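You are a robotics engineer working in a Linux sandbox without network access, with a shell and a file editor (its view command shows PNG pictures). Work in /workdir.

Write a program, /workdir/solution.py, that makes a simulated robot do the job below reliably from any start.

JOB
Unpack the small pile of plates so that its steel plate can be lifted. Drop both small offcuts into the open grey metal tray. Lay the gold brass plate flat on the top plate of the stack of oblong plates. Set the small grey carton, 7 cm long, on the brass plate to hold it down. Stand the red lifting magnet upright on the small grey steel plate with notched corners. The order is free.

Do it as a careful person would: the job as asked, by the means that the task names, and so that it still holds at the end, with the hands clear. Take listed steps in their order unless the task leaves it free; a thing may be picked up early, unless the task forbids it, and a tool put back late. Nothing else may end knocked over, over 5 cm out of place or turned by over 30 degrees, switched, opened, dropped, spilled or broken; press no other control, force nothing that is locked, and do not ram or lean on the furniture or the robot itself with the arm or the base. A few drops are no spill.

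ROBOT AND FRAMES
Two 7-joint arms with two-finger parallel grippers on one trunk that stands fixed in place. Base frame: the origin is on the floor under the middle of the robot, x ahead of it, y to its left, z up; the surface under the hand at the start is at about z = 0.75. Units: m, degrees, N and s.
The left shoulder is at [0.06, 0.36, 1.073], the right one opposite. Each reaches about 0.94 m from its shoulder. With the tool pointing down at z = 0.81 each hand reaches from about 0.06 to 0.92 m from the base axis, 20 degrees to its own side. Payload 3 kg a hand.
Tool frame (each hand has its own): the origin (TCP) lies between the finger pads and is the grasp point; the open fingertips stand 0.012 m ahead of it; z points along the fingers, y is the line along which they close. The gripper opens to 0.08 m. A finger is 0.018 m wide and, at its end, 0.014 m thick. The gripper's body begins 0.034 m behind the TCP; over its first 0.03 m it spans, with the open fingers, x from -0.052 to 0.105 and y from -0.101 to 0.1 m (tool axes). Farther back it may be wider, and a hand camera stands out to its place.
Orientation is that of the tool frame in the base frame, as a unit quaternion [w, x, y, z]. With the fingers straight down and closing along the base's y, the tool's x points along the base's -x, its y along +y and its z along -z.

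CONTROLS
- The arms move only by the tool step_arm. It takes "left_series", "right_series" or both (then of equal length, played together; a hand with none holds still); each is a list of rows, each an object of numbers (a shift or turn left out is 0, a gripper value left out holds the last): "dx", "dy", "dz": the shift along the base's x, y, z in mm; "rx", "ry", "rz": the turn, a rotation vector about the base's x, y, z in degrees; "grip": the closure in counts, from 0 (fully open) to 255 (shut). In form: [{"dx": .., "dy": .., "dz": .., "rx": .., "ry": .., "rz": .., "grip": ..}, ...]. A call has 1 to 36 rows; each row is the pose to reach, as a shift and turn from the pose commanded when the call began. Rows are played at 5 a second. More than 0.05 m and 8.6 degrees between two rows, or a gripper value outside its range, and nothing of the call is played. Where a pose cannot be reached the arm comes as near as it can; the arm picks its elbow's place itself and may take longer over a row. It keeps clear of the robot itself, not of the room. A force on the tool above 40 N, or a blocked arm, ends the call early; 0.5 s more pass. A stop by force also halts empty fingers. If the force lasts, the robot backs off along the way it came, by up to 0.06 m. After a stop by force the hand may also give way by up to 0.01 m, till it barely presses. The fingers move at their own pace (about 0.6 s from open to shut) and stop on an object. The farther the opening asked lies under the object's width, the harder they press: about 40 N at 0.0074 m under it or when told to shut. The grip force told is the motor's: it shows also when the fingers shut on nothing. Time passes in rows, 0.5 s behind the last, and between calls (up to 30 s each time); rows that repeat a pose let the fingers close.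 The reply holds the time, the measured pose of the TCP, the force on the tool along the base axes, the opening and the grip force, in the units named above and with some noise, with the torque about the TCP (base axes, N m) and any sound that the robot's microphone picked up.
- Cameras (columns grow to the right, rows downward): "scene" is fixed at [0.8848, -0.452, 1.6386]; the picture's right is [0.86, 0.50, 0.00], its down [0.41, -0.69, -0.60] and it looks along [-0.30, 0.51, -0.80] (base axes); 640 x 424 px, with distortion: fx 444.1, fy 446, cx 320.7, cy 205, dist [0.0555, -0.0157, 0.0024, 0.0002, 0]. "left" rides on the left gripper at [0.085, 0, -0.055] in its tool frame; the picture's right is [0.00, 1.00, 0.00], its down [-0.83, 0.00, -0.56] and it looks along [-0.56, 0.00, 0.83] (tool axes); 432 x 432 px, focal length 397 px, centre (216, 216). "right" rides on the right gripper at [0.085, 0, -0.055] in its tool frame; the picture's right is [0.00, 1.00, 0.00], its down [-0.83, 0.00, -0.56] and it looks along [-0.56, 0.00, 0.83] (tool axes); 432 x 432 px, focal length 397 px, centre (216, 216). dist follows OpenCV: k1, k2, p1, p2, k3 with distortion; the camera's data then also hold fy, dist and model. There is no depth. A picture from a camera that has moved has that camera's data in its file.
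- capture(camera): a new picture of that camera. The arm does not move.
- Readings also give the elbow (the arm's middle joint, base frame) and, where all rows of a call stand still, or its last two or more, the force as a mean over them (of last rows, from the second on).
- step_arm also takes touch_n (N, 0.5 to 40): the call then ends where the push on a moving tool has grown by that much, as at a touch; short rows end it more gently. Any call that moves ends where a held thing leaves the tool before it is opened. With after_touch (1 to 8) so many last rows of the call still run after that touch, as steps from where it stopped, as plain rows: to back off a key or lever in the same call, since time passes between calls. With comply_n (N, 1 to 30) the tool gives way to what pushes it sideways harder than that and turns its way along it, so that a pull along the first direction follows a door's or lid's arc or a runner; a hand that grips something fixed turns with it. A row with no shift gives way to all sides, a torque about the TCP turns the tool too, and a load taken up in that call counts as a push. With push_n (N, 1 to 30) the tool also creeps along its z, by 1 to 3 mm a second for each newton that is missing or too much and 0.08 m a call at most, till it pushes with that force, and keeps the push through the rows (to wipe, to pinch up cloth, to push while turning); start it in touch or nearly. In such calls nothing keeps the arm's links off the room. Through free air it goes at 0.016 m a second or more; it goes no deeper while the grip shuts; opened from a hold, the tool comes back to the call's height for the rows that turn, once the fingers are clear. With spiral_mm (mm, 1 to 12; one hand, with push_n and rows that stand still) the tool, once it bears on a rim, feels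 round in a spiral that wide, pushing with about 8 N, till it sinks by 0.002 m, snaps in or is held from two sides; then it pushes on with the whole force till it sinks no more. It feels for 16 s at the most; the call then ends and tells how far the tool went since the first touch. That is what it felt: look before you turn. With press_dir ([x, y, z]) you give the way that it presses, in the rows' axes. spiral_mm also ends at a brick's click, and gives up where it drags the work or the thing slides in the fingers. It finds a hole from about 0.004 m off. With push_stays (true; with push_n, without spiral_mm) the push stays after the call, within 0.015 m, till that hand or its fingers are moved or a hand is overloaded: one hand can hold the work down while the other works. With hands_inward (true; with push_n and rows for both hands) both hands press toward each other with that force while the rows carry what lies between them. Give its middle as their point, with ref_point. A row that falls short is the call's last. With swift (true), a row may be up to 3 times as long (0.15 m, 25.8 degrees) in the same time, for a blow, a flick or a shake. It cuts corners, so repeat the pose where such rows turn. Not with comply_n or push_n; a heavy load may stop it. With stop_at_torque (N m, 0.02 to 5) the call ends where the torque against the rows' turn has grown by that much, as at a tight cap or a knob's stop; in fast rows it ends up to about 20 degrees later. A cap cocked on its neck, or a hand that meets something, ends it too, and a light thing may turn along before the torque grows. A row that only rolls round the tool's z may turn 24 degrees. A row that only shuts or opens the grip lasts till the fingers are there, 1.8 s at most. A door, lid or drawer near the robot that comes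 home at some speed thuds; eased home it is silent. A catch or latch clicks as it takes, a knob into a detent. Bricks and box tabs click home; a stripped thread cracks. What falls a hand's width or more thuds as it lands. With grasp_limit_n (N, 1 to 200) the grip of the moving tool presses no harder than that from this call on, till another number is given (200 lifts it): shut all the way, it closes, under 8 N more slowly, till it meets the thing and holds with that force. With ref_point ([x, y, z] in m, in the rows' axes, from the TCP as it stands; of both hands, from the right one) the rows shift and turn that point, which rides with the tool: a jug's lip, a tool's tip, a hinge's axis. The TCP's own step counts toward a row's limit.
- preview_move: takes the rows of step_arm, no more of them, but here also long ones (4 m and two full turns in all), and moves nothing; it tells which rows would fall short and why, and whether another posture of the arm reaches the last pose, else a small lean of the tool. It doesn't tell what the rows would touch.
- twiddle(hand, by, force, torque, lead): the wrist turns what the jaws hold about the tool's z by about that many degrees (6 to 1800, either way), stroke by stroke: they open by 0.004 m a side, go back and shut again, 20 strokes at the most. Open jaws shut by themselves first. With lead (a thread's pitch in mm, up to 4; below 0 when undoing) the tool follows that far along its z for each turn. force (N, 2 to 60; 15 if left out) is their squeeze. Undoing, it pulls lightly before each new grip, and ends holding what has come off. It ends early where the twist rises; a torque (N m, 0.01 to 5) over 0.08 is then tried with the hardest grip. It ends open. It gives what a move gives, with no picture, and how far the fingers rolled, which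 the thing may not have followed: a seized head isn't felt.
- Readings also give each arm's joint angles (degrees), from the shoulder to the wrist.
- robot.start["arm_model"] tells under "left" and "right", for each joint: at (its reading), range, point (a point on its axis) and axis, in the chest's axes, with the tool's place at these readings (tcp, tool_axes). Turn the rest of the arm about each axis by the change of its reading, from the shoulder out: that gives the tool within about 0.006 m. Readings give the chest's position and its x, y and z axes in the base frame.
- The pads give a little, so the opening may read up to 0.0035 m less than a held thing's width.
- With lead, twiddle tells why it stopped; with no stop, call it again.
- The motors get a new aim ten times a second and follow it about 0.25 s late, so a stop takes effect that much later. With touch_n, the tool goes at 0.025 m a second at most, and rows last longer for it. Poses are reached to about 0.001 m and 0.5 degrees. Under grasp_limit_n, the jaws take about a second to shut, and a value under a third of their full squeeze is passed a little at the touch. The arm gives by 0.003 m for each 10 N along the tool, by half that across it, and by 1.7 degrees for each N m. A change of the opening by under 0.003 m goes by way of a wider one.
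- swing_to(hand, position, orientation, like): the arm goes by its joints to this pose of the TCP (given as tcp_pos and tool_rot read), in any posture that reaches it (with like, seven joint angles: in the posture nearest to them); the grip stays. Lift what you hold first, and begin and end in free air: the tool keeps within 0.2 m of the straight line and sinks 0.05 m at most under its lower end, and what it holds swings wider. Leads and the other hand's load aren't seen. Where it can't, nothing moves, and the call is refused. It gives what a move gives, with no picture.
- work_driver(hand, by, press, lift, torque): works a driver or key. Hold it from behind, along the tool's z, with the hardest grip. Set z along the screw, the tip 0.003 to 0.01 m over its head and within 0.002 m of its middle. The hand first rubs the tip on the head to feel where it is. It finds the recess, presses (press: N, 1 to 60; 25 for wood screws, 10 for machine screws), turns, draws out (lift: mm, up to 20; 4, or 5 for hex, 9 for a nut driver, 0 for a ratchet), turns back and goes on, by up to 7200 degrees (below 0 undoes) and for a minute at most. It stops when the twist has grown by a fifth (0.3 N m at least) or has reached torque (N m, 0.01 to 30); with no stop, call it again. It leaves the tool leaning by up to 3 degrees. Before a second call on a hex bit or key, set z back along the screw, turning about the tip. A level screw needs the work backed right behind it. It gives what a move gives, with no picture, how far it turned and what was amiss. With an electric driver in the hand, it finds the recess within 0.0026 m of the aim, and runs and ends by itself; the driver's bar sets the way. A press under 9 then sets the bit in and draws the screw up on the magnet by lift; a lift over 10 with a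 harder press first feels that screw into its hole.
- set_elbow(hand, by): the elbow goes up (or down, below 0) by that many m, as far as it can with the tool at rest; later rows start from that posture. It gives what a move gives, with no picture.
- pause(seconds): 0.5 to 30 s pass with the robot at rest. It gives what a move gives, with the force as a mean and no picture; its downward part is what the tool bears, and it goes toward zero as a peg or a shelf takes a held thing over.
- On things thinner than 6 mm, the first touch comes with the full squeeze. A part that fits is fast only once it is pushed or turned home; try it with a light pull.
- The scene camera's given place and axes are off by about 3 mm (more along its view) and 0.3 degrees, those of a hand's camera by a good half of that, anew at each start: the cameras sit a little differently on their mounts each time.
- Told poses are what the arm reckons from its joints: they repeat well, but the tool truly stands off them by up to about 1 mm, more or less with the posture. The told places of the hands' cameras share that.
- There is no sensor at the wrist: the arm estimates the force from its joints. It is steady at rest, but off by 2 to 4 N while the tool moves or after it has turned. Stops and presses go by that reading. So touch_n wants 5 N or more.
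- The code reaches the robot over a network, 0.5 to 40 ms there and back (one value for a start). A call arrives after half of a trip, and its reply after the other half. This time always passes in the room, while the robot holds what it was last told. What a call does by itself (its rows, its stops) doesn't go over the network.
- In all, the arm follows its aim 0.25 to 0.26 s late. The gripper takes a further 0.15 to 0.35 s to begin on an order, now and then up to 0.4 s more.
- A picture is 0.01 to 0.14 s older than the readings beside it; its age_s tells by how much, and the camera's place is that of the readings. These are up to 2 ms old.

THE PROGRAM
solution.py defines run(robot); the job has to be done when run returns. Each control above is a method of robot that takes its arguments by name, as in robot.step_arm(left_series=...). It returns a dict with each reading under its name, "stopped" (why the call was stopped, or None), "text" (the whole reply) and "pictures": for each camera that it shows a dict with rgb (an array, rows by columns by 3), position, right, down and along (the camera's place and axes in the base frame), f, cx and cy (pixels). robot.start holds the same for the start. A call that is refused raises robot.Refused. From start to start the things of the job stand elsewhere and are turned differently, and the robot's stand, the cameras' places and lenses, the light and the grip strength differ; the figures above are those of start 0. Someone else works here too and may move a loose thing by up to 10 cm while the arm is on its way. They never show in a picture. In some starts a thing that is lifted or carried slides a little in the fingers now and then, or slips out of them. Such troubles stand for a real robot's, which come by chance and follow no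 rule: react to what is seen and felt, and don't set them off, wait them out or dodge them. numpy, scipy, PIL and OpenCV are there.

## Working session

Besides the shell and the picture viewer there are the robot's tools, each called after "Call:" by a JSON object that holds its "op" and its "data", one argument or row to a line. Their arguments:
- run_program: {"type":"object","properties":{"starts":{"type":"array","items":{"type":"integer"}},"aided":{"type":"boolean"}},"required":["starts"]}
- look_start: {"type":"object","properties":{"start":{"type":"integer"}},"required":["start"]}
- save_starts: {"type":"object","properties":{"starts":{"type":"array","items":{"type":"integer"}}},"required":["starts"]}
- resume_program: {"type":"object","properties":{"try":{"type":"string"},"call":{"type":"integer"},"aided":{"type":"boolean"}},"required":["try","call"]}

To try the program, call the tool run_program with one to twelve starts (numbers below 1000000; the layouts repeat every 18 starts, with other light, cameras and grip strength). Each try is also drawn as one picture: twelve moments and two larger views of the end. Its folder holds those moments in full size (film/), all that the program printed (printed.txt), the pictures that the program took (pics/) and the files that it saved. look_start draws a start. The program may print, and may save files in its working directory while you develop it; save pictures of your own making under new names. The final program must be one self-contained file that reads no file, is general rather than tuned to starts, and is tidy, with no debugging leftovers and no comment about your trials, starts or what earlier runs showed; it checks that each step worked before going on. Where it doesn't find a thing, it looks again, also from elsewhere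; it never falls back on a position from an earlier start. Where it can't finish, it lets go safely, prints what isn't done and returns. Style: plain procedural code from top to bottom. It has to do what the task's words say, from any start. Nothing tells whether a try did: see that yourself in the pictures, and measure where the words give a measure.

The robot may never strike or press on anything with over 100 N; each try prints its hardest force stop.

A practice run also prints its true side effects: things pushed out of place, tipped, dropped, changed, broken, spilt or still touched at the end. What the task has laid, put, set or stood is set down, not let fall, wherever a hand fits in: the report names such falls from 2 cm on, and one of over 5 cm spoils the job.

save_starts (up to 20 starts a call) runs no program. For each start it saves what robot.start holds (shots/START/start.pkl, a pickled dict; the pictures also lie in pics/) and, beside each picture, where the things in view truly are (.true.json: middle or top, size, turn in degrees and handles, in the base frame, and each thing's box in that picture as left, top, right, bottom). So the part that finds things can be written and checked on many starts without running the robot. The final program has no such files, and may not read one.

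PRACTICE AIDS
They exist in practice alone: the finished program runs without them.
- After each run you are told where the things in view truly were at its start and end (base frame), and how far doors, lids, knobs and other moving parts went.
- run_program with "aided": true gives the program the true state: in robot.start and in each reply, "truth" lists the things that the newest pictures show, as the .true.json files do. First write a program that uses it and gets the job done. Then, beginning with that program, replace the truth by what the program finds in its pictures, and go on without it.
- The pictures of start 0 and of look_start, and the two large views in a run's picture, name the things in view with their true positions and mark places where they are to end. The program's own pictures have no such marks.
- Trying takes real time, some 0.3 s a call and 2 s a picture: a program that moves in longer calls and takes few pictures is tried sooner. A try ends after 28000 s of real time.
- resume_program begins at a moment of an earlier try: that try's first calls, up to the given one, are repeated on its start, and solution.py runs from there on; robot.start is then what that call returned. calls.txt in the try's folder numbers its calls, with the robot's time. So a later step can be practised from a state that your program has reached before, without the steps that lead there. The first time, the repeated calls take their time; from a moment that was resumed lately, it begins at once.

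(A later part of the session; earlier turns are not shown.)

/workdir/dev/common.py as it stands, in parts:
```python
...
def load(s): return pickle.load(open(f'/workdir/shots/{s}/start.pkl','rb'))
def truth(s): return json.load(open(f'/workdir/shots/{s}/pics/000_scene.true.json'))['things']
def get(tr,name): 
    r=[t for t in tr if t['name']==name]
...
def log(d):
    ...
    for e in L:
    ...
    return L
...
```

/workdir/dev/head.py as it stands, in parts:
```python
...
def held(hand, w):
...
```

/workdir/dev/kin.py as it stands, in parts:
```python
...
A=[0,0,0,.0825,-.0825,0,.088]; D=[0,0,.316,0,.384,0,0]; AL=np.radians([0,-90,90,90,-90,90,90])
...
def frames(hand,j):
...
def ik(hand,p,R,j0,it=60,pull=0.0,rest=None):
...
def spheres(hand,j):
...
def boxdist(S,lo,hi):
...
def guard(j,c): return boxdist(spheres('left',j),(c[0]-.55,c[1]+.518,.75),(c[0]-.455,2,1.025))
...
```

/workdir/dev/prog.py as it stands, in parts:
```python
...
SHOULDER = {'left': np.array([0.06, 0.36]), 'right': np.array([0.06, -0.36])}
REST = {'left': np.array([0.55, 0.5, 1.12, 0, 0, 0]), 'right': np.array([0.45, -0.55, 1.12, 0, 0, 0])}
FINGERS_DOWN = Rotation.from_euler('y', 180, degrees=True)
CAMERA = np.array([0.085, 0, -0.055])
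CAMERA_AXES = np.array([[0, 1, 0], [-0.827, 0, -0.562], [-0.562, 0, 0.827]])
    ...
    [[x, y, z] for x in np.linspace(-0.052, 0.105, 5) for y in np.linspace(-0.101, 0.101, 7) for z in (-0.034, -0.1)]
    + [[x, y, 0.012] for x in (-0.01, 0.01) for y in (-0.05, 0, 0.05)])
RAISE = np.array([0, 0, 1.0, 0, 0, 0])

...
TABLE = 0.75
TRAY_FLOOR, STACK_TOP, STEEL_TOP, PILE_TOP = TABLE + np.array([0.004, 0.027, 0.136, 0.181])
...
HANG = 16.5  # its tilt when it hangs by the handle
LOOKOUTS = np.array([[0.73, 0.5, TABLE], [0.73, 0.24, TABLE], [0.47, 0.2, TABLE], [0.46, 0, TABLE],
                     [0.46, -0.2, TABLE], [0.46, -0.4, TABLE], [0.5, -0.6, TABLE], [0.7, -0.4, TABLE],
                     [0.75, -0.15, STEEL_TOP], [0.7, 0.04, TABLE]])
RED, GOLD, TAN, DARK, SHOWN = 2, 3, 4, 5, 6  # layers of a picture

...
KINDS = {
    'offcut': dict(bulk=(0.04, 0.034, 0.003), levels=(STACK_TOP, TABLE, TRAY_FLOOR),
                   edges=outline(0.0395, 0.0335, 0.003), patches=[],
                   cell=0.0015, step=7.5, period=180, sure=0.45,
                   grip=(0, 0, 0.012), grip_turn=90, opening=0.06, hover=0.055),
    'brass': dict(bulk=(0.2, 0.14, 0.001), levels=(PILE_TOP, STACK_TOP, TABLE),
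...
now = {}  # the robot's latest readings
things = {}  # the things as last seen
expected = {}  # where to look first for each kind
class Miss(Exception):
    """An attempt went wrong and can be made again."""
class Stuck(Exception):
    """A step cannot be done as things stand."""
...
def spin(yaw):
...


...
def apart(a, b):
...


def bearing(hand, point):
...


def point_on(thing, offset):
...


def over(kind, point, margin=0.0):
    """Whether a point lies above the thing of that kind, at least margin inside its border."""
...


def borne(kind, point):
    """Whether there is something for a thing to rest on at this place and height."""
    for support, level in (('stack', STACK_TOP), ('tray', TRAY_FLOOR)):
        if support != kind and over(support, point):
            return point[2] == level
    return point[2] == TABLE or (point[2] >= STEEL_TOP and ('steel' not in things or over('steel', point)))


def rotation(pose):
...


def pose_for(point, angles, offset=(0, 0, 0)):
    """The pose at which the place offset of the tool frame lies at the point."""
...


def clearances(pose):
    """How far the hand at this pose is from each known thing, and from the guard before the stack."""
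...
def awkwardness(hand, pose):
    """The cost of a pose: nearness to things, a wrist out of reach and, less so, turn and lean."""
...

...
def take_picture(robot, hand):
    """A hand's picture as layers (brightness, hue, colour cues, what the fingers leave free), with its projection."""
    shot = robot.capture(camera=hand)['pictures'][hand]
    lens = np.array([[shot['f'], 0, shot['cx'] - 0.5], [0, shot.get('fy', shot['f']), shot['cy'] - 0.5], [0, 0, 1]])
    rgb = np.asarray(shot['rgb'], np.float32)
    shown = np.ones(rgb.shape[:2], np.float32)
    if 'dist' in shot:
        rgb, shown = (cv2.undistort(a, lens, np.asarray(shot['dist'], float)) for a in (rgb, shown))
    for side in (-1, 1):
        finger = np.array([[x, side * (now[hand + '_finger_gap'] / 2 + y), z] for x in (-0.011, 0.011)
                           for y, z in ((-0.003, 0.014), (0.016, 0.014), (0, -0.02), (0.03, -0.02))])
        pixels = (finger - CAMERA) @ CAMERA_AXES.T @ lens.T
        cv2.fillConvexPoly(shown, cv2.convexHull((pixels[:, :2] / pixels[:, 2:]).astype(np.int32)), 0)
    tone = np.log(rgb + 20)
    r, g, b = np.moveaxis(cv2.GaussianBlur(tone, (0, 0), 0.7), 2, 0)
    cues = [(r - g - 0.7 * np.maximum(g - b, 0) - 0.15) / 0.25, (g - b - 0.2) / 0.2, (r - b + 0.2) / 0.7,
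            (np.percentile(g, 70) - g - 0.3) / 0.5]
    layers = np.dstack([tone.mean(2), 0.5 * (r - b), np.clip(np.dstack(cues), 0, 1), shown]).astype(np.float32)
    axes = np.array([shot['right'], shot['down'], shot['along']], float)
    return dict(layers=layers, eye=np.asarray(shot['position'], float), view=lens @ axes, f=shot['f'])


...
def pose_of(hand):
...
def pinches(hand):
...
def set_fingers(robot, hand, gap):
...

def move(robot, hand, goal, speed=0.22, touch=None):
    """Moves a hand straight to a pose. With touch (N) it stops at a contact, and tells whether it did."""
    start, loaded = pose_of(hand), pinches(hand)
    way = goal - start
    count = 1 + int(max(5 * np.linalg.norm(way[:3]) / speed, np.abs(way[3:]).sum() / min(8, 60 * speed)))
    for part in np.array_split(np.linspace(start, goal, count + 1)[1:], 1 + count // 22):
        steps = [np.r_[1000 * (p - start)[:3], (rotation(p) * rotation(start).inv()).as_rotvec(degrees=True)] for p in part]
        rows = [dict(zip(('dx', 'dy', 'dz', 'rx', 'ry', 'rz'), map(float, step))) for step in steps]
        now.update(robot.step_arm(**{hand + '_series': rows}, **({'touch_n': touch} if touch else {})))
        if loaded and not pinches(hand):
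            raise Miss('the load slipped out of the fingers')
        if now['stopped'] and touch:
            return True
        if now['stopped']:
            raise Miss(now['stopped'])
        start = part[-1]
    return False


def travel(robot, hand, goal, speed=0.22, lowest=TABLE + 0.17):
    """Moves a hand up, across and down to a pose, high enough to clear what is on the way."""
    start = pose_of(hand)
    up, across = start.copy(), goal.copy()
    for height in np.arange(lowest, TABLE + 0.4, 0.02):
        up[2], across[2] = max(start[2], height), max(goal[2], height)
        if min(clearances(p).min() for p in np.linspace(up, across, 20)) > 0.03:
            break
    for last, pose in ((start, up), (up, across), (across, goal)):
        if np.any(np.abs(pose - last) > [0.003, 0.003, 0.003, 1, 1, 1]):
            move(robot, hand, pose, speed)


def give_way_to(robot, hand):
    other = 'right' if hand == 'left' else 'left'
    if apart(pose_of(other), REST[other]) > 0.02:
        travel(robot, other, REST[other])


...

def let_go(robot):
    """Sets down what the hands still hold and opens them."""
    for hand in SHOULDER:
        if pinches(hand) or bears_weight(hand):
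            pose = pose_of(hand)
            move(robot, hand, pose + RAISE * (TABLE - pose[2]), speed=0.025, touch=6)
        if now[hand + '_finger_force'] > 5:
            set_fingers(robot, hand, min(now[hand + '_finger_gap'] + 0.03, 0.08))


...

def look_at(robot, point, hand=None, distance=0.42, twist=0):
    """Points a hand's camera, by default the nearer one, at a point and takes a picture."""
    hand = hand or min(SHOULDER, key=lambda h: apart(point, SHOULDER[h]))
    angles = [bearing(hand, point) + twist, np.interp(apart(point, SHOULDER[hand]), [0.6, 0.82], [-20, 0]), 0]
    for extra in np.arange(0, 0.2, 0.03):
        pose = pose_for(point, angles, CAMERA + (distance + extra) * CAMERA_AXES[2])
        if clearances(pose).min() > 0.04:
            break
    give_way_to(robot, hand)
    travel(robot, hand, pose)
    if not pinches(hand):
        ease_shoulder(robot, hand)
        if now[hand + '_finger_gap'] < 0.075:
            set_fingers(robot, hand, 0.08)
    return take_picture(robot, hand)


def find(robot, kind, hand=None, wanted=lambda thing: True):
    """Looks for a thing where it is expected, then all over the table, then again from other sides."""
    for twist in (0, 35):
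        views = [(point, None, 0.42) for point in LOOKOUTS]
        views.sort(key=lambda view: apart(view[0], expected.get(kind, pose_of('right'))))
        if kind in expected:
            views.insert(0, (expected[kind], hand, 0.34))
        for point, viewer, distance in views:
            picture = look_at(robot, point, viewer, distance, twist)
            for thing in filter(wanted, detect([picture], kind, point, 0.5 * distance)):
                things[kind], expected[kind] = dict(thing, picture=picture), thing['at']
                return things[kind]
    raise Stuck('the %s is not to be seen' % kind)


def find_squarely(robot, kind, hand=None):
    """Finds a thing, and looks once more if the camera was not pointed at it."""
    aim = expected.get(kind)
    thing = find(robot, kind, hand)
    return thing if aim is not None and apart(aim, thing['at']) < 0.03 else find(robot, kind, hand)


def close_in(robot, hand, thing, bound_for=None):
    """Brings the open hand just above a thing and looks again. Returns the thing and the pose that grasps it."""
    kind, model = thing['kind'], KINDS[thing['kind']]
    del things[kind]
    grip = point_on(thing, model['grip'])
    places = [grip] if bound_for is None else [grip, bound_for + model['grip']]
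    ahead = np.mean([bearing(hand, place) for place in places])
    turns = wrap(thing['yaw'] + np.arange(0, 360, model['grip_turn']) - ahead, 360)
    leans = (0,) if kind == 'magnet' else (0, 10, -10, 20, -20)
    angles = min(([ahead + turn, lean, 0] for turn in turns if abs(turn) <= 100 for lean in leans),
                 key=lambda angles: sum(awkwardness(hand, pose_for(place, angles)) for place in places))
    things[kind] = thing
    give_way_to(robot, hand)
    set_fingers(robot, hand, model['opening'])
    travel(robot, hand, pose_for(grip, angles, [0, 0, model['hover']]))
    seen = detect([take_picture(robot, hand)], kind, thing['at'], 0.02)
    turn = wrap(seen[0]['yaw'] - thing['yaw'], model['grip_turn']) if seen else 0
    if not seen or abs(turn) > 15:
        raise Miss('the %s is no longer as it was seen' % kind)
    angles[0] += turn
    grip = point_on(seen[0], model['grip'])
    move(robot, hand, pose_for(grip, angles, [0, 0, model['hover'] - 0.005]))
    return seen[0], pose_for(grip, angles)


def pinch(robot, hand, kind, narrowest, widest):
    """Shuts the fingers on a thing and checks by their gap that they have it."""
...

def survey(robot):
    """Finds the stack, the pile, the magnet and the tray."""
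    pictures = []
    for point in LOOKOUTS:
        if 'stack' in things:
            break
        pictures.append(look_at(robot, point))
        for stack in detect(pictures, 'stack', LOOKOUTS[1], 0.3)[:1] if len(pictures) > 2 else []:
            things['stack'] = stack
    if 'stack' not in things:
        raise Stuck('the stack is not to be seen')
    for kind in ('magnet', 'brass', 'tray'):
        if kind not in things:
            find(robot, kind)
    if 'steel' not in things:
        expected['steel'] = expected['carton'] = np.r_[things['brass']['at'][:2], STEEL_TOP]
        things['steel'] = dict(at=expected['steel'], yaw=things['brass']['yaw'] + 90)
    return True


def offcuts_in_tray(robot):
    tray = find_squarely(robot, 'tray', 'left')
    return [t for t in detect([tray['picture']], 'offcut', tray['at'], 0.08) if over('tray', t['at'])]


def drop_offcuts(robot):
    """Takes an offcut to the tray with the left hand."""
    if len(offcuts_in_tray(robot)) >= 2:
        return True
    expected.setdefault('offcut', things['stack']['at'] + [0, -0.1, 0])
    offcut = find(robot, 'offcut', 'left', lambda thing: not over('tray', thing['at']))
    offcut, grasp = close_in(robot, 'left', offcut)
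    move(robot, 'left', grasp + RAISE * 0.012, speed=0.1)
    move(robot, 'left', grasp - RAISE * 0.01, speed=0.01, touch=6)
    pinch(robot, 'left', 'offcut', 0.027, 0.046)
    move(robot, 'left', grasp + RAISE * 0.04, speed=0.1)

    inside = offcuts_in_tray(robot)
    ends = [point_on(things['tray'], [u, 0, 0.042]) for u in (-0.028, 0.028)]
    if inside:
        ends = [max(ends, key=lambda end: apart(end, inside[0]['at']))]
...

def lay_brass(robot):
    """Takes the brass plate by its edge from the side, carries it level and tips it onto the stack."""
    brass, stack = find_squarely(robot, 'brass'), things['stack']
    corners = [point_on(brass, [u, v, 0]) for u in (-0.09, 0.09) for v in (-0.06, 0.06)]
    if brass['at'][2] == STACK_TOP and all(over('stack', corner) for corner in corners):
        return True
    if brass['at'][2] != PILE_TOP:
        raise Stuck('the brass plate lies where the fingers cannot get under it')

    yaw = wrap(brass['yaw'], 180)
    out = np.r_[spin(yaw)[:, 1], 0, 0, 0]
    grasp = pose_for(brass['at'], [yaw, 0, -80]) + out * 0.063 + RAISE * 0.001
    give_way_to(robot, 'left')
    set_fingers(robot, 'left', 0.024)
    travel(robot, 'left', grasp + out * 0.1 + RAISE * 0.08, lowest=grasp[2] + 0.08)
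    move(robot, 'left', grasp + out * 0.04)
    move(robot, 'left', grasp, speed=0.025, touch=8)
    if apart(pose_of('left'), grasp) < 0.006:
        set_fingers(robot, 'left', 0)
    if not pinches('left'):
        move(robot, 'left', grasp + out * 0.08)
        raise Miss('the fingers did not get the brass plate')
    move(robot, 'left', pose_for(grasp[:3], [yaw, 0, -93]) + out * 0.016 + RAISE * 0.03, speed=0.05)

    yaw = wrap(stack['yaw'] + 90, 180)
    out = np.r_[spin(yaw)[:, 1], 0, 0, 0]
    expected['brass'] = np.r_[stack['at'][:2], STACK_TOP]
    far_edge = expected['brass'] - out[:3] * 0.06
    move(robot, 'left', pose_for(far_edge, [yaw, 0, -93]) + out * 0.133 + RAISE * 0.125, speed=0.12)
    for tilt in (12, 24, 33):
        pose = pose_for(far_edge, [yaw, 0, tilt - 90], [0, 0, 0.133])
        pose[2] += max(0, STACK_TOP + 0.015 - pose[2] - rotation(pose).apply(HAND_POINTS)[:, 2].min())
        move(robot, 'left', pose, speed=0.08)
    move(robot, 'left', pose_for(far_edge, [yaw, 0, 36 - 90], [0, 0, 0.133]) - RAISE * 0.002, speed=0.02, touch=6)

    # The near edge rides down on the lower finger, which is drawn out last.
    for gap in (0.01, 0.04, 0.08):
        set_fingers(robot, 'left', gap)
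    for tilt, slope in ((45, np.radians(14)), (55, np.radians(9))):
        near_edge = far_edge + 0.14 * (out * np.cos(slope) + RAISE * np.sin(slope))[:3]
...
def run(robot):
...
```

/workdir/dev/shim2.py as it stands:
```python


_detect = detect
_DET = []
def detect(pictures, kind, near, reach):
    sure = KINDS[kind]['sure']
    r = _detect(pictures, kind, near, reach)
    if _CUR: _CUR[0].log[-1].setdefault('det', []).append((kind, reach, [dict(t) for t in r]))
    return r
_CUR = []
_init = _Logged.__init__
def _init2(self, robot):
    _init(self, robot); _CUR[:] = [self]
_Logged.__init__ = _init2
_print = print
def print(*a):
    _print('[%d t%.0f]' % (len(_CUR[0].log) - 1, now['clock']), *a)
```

```bash
cd /workdir/dev; python3 - <<'E'
s=open('prog.py').read()
def rep(a,b):
    global s
    assert s.count(a)==1,(s.count(a),a)
    s=s.replace(a,b)
def between(a,b,new):
    global s
    i=s.index(a); j=s.index(b,i); s=s[:i]+new+s[j:]
rep("FINGERS_DOWN = Rot","REST_JOINTS = {'left': [-3, -9, -13, 121, -2, 68, -14], 'right': [-13, -22, -11, 134, -5, 68, -22]}\nFINGERS_DOWN = Rot")
rep("""    return point[2] == TABLE or (point[2] >= STEEL_TOP and ('steel' not in things or over('steel', point)))
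""","""    if point[2] >= STEEL_TOP:
        return kind == 'brass' or over('steel', point)
    return point[2] == TABLE and not over('steel', point, 0.015)
""")
rep("""    tone = np.log(rgb + 20)
""","""    if pinches(hand):
        shown[int(shot['cy'] + 0.17 * shot['f']):] = 0
    tone = np.log(rgb + 20)
""")
between("def move(","def travel(",'''def move(robot, hand, goal, speed=0.22, touch=None):
    """Moves a hand straight to a pose; with touch (N), only as far as the first contact."""
    start, loaded = pose_of(hand), pinches(hand)
    way = goal - start
    count = 1 + int(max(5 * np.linalg.norm(way[:3]) / speed, np.abs(way[3:]).sum() / min(8, 80 * speed)))
    for part in np.array_split(np.linspace(start, goal, count + 1)[1:], 1 + count // 22):
        steps = [np.r_[1000 * (p - start)[:3], (rotation(p) * rotation(start).inv()).as_rotvec(degrees=True)] for p in part]
        rows = [dict(zip(('dx', 'dy', 'dz', 'rx', 'ry', 'rz'), map(float, step))) for step in steps]
        now.update(robot.step_arm(**{hand + '_series': rows}, **({'touch_n': touch} if touch else {})))
        stopped = now['stopped']
        if loaded and not pinches(hand):
            set_fingers(robot, hand, 0)
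            if not pinches(hand):
                raise Miss('the load slipped out of the fingers')
        if stopped and (not touch or 'blocked' in stopped):
            raise Miss(stopped)
        if stopped:
            return
        start = part[-1]


''')
between("def give_way_to(","def let_go(",'''def rest(robot, hand):
    """Takes an arm out of the way, in a posture from which its shoulder and elbow stay clear of the guard."""
    if apart(pose_of(hand), REST[hand]) > 0.02:
        travel(robot, hand, REST[hand])
    if np.abs(np.subtract(now[hand + '_joint angles'], REST_JOINTS[hand])).max() > 6:
        now.update(robot.swing_to(hand=hand, position=REST[hand][:3].tolist(), orientation=[0, 0, 1, 0], like=REST_JOINTS[hand]))


def give_way_to(robot, hand):
    rest(robot, 'right' if hand == 'left' else 'left')


''')
between("def look_at(","def find_squarely(",'''def look_at(robot, point, hand=None, distance=0.42, twist=0):
    """Takes a picture of a point with the given hand's camera if that can reach, else with the nearer one."""
    if hand is None or apart(point, SHOULDER[hand]) > 0.85:
        hand = min(SHOULDER, key=lambda h: apart(point, SHOULDER[h]))
    angles = [bearing(hand, point) + twist, np.interp(apart(point, SHOULDER[hand]), [0.6, 0.82], [-20, 0]), 0]
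    sight = CAMERA_AXES[2] - CAMERA_AXES[1] * (0.17 if pinches(hand) else 0)
    for extra in np.arange(0, 0.2, 0.03):
        pose = pose_for(point, angles, CAMERA + (distance + extra) * sight)
        if clearances(pose).min() > 0.035:
            break
    give_way_to(robot, hand)
    travel(robot, hand, pose)
    if not pinches(hand) and now[hand + '_finger_gap'] < 0.075:
        set_fingers(robot, hand, 0.08)
    return take_picture(robot, hand)


def note(thing, picture):
    things[thing['kind']], expected[thing['kind']] = dict(thing, picture=picture), thing['at']
    return things[thing['kind']]


def find(robot, kind, hand=None, wanted=lambda thing: True, closest=0.34):
    """Looks for a thing where it is expected, then all over the table, then again from other sides."""
    place = expected[kind]
    views = [(place, closest), (place, 0.44)] + [(point, 0.42) for point in sorted(LOOKOUTS, key=lambda p: apart(p, place))]
    for twist in (0, 35):
        for point, distance in views:
            picture = look_at(robot, point, hand, distance, twist)
            for thing in filter(wanted, detect([picture], kind, point, 0.5 * distance)):
                return note(thing, picture)
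    raise Stuck('the %s is not to be seen' % kind)


''')
between("def find_squarely(","def close_in(",'''def find_squarely(robot, kind, hand=None):
    """Finds a thing, and looks once more if the camera was not pointed at it."""
    aim = expected[kind]
    thing = find(robot, kind, hand)
    return thing if apart(aim, thing['at']) < 0.03 else find(robot, kind, hand)


''')
between("def survey(","def lay_brass(",'''def survey(robot):
    """Looks over the table until the stack, the pile, the magnet and the tray are found."""
    pictures = []
    for twist in (0, 35):
        for point in LOOKOUTS:
            pictures.append(look_at(robot, point, twist=twist))
            if 'stack' not in things and len(pictures) > 2:
                for stack in detect(pictures, 'stack', LOOKOUTS[1], 0.3)[:1]:
                    note(stack, pictures[-1])
            for kind in ('brass', 'tray', 'magnet'):
                if kind not in things:
                    for thing in detect(pictures[-1:], kind, point, 0.22)[:1]:
                        note(thing, pictures[-1])
            missing = [kind for kind in ('stack', 'brass', 'tray', 'magnet') if kind not in things]
            if not missing:
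                expected['offcut'] = things['stack']['at'] + [0, -0.1, 0]
                expected['steel'] = expected['carton'] = np.r_[things['brass']['at'][:2], STEEL_TOP]
                things['steel'] = dict(at=expected['steel'], yaw=things['brass']['yaw'] + 90)
                return True
    raise Stuck('not to be seen: ' + ', '.join(missing))


def offcuts_in(tray):
    return [t for t in detect([tray['picture']], 'offcut', tray['at'], 0.08) if over('tray', t['at'])]


def drop_offcuts(robot):
    """Takes an offcut to the tray with the left hand."""
    if len(offcuts_in(find_squarely(robot, 'tray', 'left'))) >= 2:
        return True
    offcut = find(robot, 'offcut', 'left', lambda thing: not over('tray', thing['at']), closest=0.4)
    offcut, grasp = close_in(robot, 'left', offcut)
    move(robot, 'left', grasp + RAISE * 0.01, speed=0.1)
    move(robot, 'left', grasp - RAISE * 0.01, speed=0.01, touch=6)
    pinch(robot, 'left', 'offcut', 0.027, 0.046)

    tray = find(robot, 'tray', 'left', closest=0.28)
    ends = [point_on(tray, [u, 0, 0.042]) for u in (-0.028, 0.028)]
    for other in offcuts_in(tray)[:1]:
        ends = [max(ends, key=lambda end: apart(end, other['at']))]
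    drop = min((pose_for(end, [bearing('left', end) + turn, lean, 0]) for end in ends
                for turn in range(-90, 91, 15) for lean in (0, 15)), key=lambda pose: awkwardness('left', pose))
    travel(robot, 'left', drop + RAISE * 0.025)
    move(robot, 'left', drop, speed=0.025, touch=8)
    set_fingers(robot, 'left', 0.052)
    return False


''')
rep("""    give_way_to(robot, 'left')
    set_fingers(robot, 'left', 0.024)""","""    rest(robot, 'right')
    rest(robot, 'left')
    set_fingers(robot, 'left', 0.024)""")
rep("""+ out * 0.133 + RAISE * 0.125, speed=0.12)
    for tilt in (12, 24, 33):
        pose = pose_for(far_edge, [yaw, 0, tilt - 90], [0, 0, 0.133])
""","""+ out * 0.033 + RAISE * 0.13, speed=0.2)
    for tilt, short in ((18, 0.07), (33, 0)):
        pose = pose_for(far_edge, [yaw, 0, tilt - 90], [0, 0, 0.133]) - out * short
""")
rep("""        give_way_to(robot, hand)
    return True""","""        rest(robot, hand)
    return True""")
rep("""            let_go(robot)
            if step""","""            let_go(robot)
            joints = now['left_joint angles']
            if abs(joints[0] - joints[2]) > 35:
                rest(robot, 'left')
            if step""")
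between("LOOKOUTS = ","RED, GOLD","""LOOKOUTS = np.array([[0.73, 0.5, TABLE], [0.73, 0.24, TABLE], [0.47, 0.19, TABLE], [0.75, -0.15, STEEL_TOP],
                     [0.46, -0.01, TABLE], [0.46, -0.2, TABLE], [0.46, -0.4, TABLE], [0.68, -0.4, TABLE],
                     [0.5, -0.6, TABLE], [0.66, 0.04, TABLE]])
""")
open('prog.py','w').write(s)
E
cat > mock.py <<'E'
"""Kinematic mock: min-norm IK, truth-based detection; reports guard and thing clearances."""
from common import *
import kin, sys, importlib
import prog as P
class Mock:
    class Refused(Exception): pass
    def __init__(s,n,seed=None):
        d=load(n); t=truth(n); s.rng=np.random.default_rng(seed); s.noisy=seed is not None
        s.j={h:np.array(d[h+'_joint angles'],float) for h in ('left','right')}; s.gap={h:.08 for h in s.j}; s.force={h:0 for h in s.j}; s.held={h:None for h in s.j}
        mk=lambda k,o,z:dict(kind=k,at=np.r_[o['centre'][:2],z],yaw=o['yaw'],score=1)
        b=get(t,'brass cover plate')[0]
        s.w=[mk('brass',b,P.PILE_TOP),dict(mk('steel',b,P.STEEL_TOP),yaw=90),dict(mk('carton',b,P.STEEL_TOP),yaw=90),mk('stack',get(t,'oblong aluminium plate')[0],P.TABLE),mk('tray',get(t,'scrap tray')[0],P.TABLE),mk('magnet',get(t,'lifting magnet')[0],P.TABLE)]+[mk('offcut',o,P.STACK_TOP) for o in get(t,'aluminium offcut')]
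        s.pile=b['centre']; s.t=0; s.calls=0; s.pics=0; s.worst={}; s.start=s.read()
    def pose(s,h): F=kin.frames(h,s.j[h])[7]; return F[:3,3],F[:3,:3]
    def read(s,stop=None):
        r={'stopped':stop,'clock':s.t}
        for h in s.j:
            p,R=s.pose(h); x,y,z,w=Ro.from_matrix(R).as_quat()
            r.update({h+'_tcp_pos':list(p),h+'_tool_rot':[w,x,y,z],h+'_finger_gap':s.gap[h],h+'_finger_force':s.force[h],h+'_joint angles':list(s.j[h]),h+'_ft_force':[0,0,-9 if s.held[h] and s.held[h]['kind']=='magnet' else 0]})
        return r
    def low(s,k,v):
        if k not in s.worst or v<s.worst[k][0]:
            f=sys._getframe(2); st=[]
            while f.f_code.co_name!='accomplish': st.append(f.f_code.co_name[:6]); f=f.f_back
            s.worst[k]=(round(float(v),3),'/'.join(st[-2:]))
    def level(s,p):
        for k,z in (('stack',P.STACK_TOP),('tray',P.TRAY_FLOOR),('steel',P.STEEL_TOP)):
            o=[w for w in s.w if w['kind']==k][0]
            if all(np.abs(((p-o['at'])@P.spin(o['yaw']))[:2])<np.array(P.KINDS[k]['bulk'][:2])/2): return z
        return P.TABLE
    def release(s,h,slip=False):
        o=s.held[h]; p,R=s.pose(h); p=p.copy(); s.held[h]=None
        if o['kind']=='brass': p[1]-=.04
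        o['yaw']+=np.degrees(np.arctan2(-R[1,0],-R[0,0]))-s.y0
        if o['kind']=='magnet': p-=P.spin(o['yaw'])[:,1]*.0295
        if slip: p[:2]+=s.rng.normal(0,.02,2); o['yaw']+=s.rng.uniform(-90,90)
        o['at']=np.r_[p[:2],s.level(p)]
    def step_arm(s,touch_n=None,**kw):
        (k,rows),=kw.items(); h=k[:-7]; p0,R0=s.pose(h); s.calls+=1; s.t+=.5+.2*len(rows); assert 1<=len(rows)<=36
        last=np.zeros(6)
        for r in rows:
            if 'grip' in r:
                g=.08*(1-r['grip']/255); s.t+=.5
                if g==0 and not s.held[h]:
                    s.gap[h]=0; s.force[h]=30; s.y0=np.degrees(np.arctan2(-R0[1,0],-R0[0,0]))
                    for o in s.w:
                        gp=P.KINDS[o['kind']].get('grip',(0,.063,0) if o['kind']=='brass' else None)
                        if gp is not None and np.linalg.norm(P.point_on(o,gp)-p0)<.015: s.held[h]=o; s.gap[h]=dict(offcut=.039,brass=.001,carton=.06,magnet=0)[o['kind']]
                elif g>0:
                    s.gap[h]=g; s.force[h]=0
                    if s.held[h]: s.release(h)
                continue
            v=np.array([r[k] for k in ('dx','dy','dz','rx','ry','rz')]); assert np.linalg.norm((v-last)[:3])<50 and np.linalg.norm((v-last)[3:])<8.6,v-last; last=v
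            s.j[h],e=kin.ik(h,p0+v[:3]/1000,Ro.from_rotvec(v[3:],degrees=True).as_matrix()@R0,s.j[h],it=6)
            s.low('ik',-e); s.low('limit',min((s.j[h]-kin.LO).min(),(kin.HI-s.j[h]).min())); s.low('j4',s.j[h][3])
            if h=='left': s.low('guard',kin.guard(s.j[h],s.pile)); s.low('-j1',-s.j[h][0]); s.low('j1',s.j[h][0])
            o='left' if h=='right' else 'right'; A,B=kin.spheres(h,s.j[h]),kin.spheres(o,s.j[o]); s.low('arms',(np.linalg.norm(A[:,None,:3]-B[None,:,:3],axis=2)-A[:,None,3]-B[None,:,3]).min())
            top=1.022 if s.w[5]['at'][2]>.8 else .932
            if h=='left': s.low('pile',kin.boxdist(A,(s.pile[0]-.1,s.pile[1]-.1,.75),(s.pile[0]+.1,s.pile[1]+.1,top)))
            if s.noisy and s.held[h] and s.held[h]['kind'] in('offcut','carton') and s.rng.random()<.02:
                s.release(h,True); s.gap[h]=0; return s.read('left the tool')
        return s.read()
    def swing_to(s,hand,position,orientation,like):
        w,x,y,z=orientation; s.j[hand],e=kin.ik(hand,np.array(position),Ro.from_quat([x,y,z,w]).as_matrix(),like); s.t+=2; s.calls+=1; return s.read()
    def pause(s,seconds): return s.read()
    def picture(s,robot,h): s.pics+=1; return {}
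    def detect(s,pictures,kind,near,reach,*a,**k): return [dict(o) for o in s.w if o['kind']==kind and P.apart(o['at'],near)<reach and not any(o is x for x in s.held.values())]
def job(a):
    m=Mock(*a); P.take_picture=m.picture; P.detect=m.detect; out=[]; P.print=lambda *a:out.append(' '.join(map(str,a)))
    P.run(m); return a,m.t,m.calls,m.pics,m.worst,[o for o in out if not o.startswith('Done') and 'slipped' not in o]
if __name__=='__main__':
    from multiprocessing import Pool
    for jobs in ([(n,None) for n in range(18)],[(n%18,n) for n in range(int(sys.argv[1]))]):
        with Pool(2) as p: R=p.map(job,jobs)
        if not R: continue
        print('time',np.mean([r[1] for r in R]),'calls',np.mean([r[2] for r in R]),'pics',np.mean([r[3] for r in R]))
        for k in R[0][4]: print(k,sorted((*r[4][k],r[0]) for r in R)[:3])
        for r in R:
            if r[5]: print(r[0],r[5][:3])
E
time python3 mock.py 36
```

```text
time 219.8166666666666 calls 129.61111111111111 pics 30.444444444444443
ik [(-0.0, 'rest/stand_', (0, None)), (-0.0, 'rest/stand_', (1, None)), (-0.0, 'rest/stand_', (2, None))]
limit [(1.281, 'move/stand_', (12, None)), (3.177, 'move/stand_', (14, None)), (3.878, 'travel/drop_o', (7, None))]
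j4 [(45.617, 'move/lay_br', (6, None)), (45.627, 'move/lay_br', (10, None)), (45.635, 'move/lay_br', (17, None))]
arms [(0.135, 'find/drop_o', (15, None)), (0.219, 'find/drop_o', (2, None)), (0.224, 'travel/drop_o', (14, None))]
guard [(0.028, 'move/lay_br', (8, None)), (0.029, 'move/lay_br', (6, None)), (0.029, 'move/lay_br', (10, None))]
-j1 [(-45.227, 'move/drop_o', (10, None)), (-41.203, 'move/drop_o', (15, None)), (-41.172, 'move/drop_o', (2, None))]
j1 [(-30.395, 'travel/rest', (1, None)), (-25.589, 'find_s/lay_br', (7, None)), (-21.796, 'move/lay_br', (0, None))]
pile [(-0.026, 'move/drop_o', (4, None)), (-0.003, 'move/drop_o', (10, None)), (0.046, 'move/lay_br', (0, None))]
time 243.17222222222205 calls 146.47222222222223 pics 37.138888888888886
ik [(-0.0, 'rest/stand_', (0, 0)), (-0.0, 'rest/stand_', (0, 18)), (-0.0, 'rest/stand_', (1, 1))]
limit [(1.281, 'move/stand_', (12, 12)), (1.281, 'move/stand_', (12, 30)), (3.0, 'move/stand_', (14, 32))]
j4 [(45.561, 'move/lay_br', (17, 17)), (45.592, 'move/lay_br', (17, 35)), (45.603, 'move/lay_br', (6, 6))]
arms [(0.135, 'find/drop_o', (15, 15)), (0.135, 'find/drop_o', (15, 33)), (0.219, 'find/drop_o', (2, 2))]
guard [(0.028, 'move/lay_br', (8, 26)), (0.029, 'move/lay_br', (6, 24)), (0.029, 'move/lay_br', (8, 8))]
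-j1 [(-45.227, 'move/drop_o', (10, 10)), (-45.171, 'move/drop_o', (15, 33)), (-41.771, 'move/drop_o', (10, 28))]
j1 [(-30.395, 'travel/rest', (1, 1)), (-30.395, 'travel/rest', (1, 19)), (-28.416, 'travel/rest', (7, 7))]
pile [(-0.03, 'move/set_ca', (14, 14)), (-0.027, 'travel/set_ca', (2, 2)), (-0.026, 'move/drop_o', (4, 4))]
(15, 15) ['Not done: offcuts into the tray (the offcut is not to be seen)']
real	0m58.192s
user	1m46.624s
sys	0m0.245s
```

```bash
cd /workdir/dev; python3 - <<'E'
s=open('mock.py').read()
s=s.replace("s.worst[k]=(round(float(v),3),'/'.join(st[-2:]))","h=sys._getframe(1).f_locals['h']; p,R=s.pose(h); s.worst[k]=(round(float(v),3),'/'.join(st[-2:]),str(p.round(2)),str(Ro.from_matrix(R@np.diag([-1,1,-1])).as_euler('ZYX',degrees=True).round()),str(s.j[h].round()))")
s=s.replace("for k in R[0][4]: print(k,sorted((*r[4][k],r[0]) for r in R)[:3])","for k in R[0][4]:\n            for w in sorted((*r[4][k],r[0]) for r in R)[:3 if k in ('limit','-j1','pile') else 1]: print(k,*w)")
open('mock.py','w').write(s)
E
python3 mock.py 18
```

```text
time 219.8166666666666 calls 129.61111111111111 pics 30.444444444444443
ik -0.0 rest/stand_ [ 0.45 -0.55  1.12] [ 0. -0. -0.] [-19. -22.  -6. 134.  -3.  68. -24.] (17, None)
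limit 1.281 move/stand_ [ 0.37 -0.38  0.86] [28. -0.  0.] [ -9. -14.   8. 173.   5.  21. -35.] (12, None)
limit 3.177 move/stand_ [ 0.36 -0.26  0.86] [ 0. -0.  0.] [ -1. -12.  24. 171.  14.  21.   9.] (14, None)
limit 3.878 travel/drop_o [0.35 0.23 0.85] [-25.  -0.  -0.] [  9.  -9.  18. 170.   9.  18.  -6.] (7, None)
j4 45.617 move/lay_br [ 0.78 -0.14  0.93] [  0.  -0. -80.] [ 19.  71.  13.  46.  80.  59. -24.] (6, None)
arms 0.135 find/drop_o [ 0.4  -0.2   0.95] [-59.  18.  -0.] [ 40.  40.  26.  80. -15.  82.   8.] (15, None)
guard 0.028 move/lay_br [ 0.78 -0.12  0.96] [  0.   0. -93.] [ 13.  70.  21.  50.  86.  64. -32.] (8, None)
-j1 -45.227 move/drop_o [ 0.59 -0.23  0.79] [12. -0. -0.] [45. 70.  5. 48. -6. 62. 62.] (10, None)
-j1 -41.203 move/drop_o [ 0.38 -0.2   0.79] [-61.  -0.   0.] [ 41.  42.  20. 104. -22.  38.  14.] (15, None)
-j1 -41.172 move/drop_o [ 0.41 -0.11  0.79] [-53.  -0.   0.] [ 41.  33.  11. 118. -12.  30.   8.] (2, None)
j1 -30.395 travel/rest [0.55 0.5  1.12] [-0.  0. -0.] [-30.  -9.  14. 121.   2.  68. -18.] (1, None)
pile -0.026 move/drop_o [ 0.57 -0.04  0.79] [-23.  -0.  -0.] [ 30.  40.   9. 104. -10.  36.  21.] (4, None)
pile -0.003 move/drop_o [ 0.59 -0.23  0.79] [12. -0. -0.] [45. 70.  5. 48. -6. 62. 62.] (10, None)
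pile 0.046 move/lay_br [ 0.73 -0.04  0.93] [  0.  -0. -80.] [ 12.  50.   9.  82.  89.  65. -41.] (1, None)
time 246.41666666666652 calls 148.27777777777777 pics 38.05555555555556
ik -0.0 rest/stand_ [ 0.45 -0.55  1.12] [ 0. -0. -0.] [-20. -22.  -5. 134.  -2.  68. -24.] (17, 17)
limit 1.281 move/stand_ [ 0.37 -0.38  0.86] [28. -0.  0.] [ -9. -14.   8. 173.   5.  21. -35.] (12, 12)
limit 3.014 move/stand_ [ 0.36 -0.26  0.86] [0. 0. 0.] [  6. -13.  15. 171.   9.  21.  12.] (14, 14)
limit 3.913 travel/drop_o [0.35 0.23 0.85] [-25.  -0.  -0.] [  7.  -9.  21. 170.  10.  18.  -7.] (7, 7)
j4 45.561 move/lay_br [ 0.78 -0.14  0.93] [  0.  -0. -80.] [ 20.  71.  11.  46.  82.  59. -24.] (17, 17)
arms 0.135 find/drop_o [ 0.4  -0.2   0.95] [-59.  18.  -0.] [ 40.  39.  25.  80. -14.  82.   8.] (15, 15)
guard 0.029 move/lay_br [ 0.78 -0.12  0.96] [  0.   0. -93.] [ 13.  70.  21.  50.  86.  64. -32.] (8, 8)
-j1 -45.227 move/drop_o [ 0.59 -0.23  0.79] [12. -0. -0.] [45. 70.  5. 48. -6. 62. 62.] (10, 10)
-j1 -41.172 move/drop_o [ 0.41 -0.11  0.79] [-53.  -0.   0.] [ 41.  33.  11. 118. -12.  30.   8.] (2, 2)
-j1 -40.415 move/drop_o [ 0.38 -0.2   0.79] [-61.  -0.   0.] [ 40.  42.  21. 104. -23.  38.  15.] (15, 15)
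j1 -30.395 travel/rest [0.55 0.5  1.12] [-0.  0. -0.] [-30.  -9.  14. 121.   2.  68. -18.] (1, 1)
pile -0.03 move/set_ca [ 0.66 -0.01  0.8 ] [-55.  -0.   0.] [ 25.  47.   8.  89.  -9.  44. -18.] (14, 14)
pile -0.027 travel/set_ca [ 0.66 -0.03  0.8 ] [-99.  -0.   0.] [ 25.  52.  10.  82. -11.  47. -60.] (2, 2)
pile -0.026 move/drop_o [ 0.57 -0.04  0.79] [-23.  -0.  -0.] [ 30.  40.   9. 104. -10.  36.  21.] (4, 4)
(15, 15) ['Not done: offcuts into the tray (the offcut is not to be seen)']
```

```bash
cd /workdir/dev; cat > ed.py <<'E'
s=open('/workdir/dev/prog.py').read()
def rep(a,b):
    global s
    assert s.count(a)==1,(s.count(a),a)
    s=s.replace(a,b)
def between(a,b,new):
    global s
    i=s.index(a); j=s.index(b,i); s=s[:i]+new+s[j:]
def save():
    open('/workdir/dev/prog.py','w').write(s)
    open('/workdir/solution.py','w').write(s+open('/workdir/dev/shim.py').read()+open('/workdir/dev/shim2.py').read())
    compile(s,'prog','exec')
E
python3 - <<'E'
from ed import *
rep("""for y in (-0.05, 0, 0.05)])""","""for y in (-0.05, 0, 0.05)]
    + [[0.09 * np.cos(a), 0.09 * np.sin(a), -0.135] for a in np.radians(range(0, 360, 30))])""")
rep("joints[2]) > 35","joints[2]) > 28")
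save()
E
```

```text
(no output)
```

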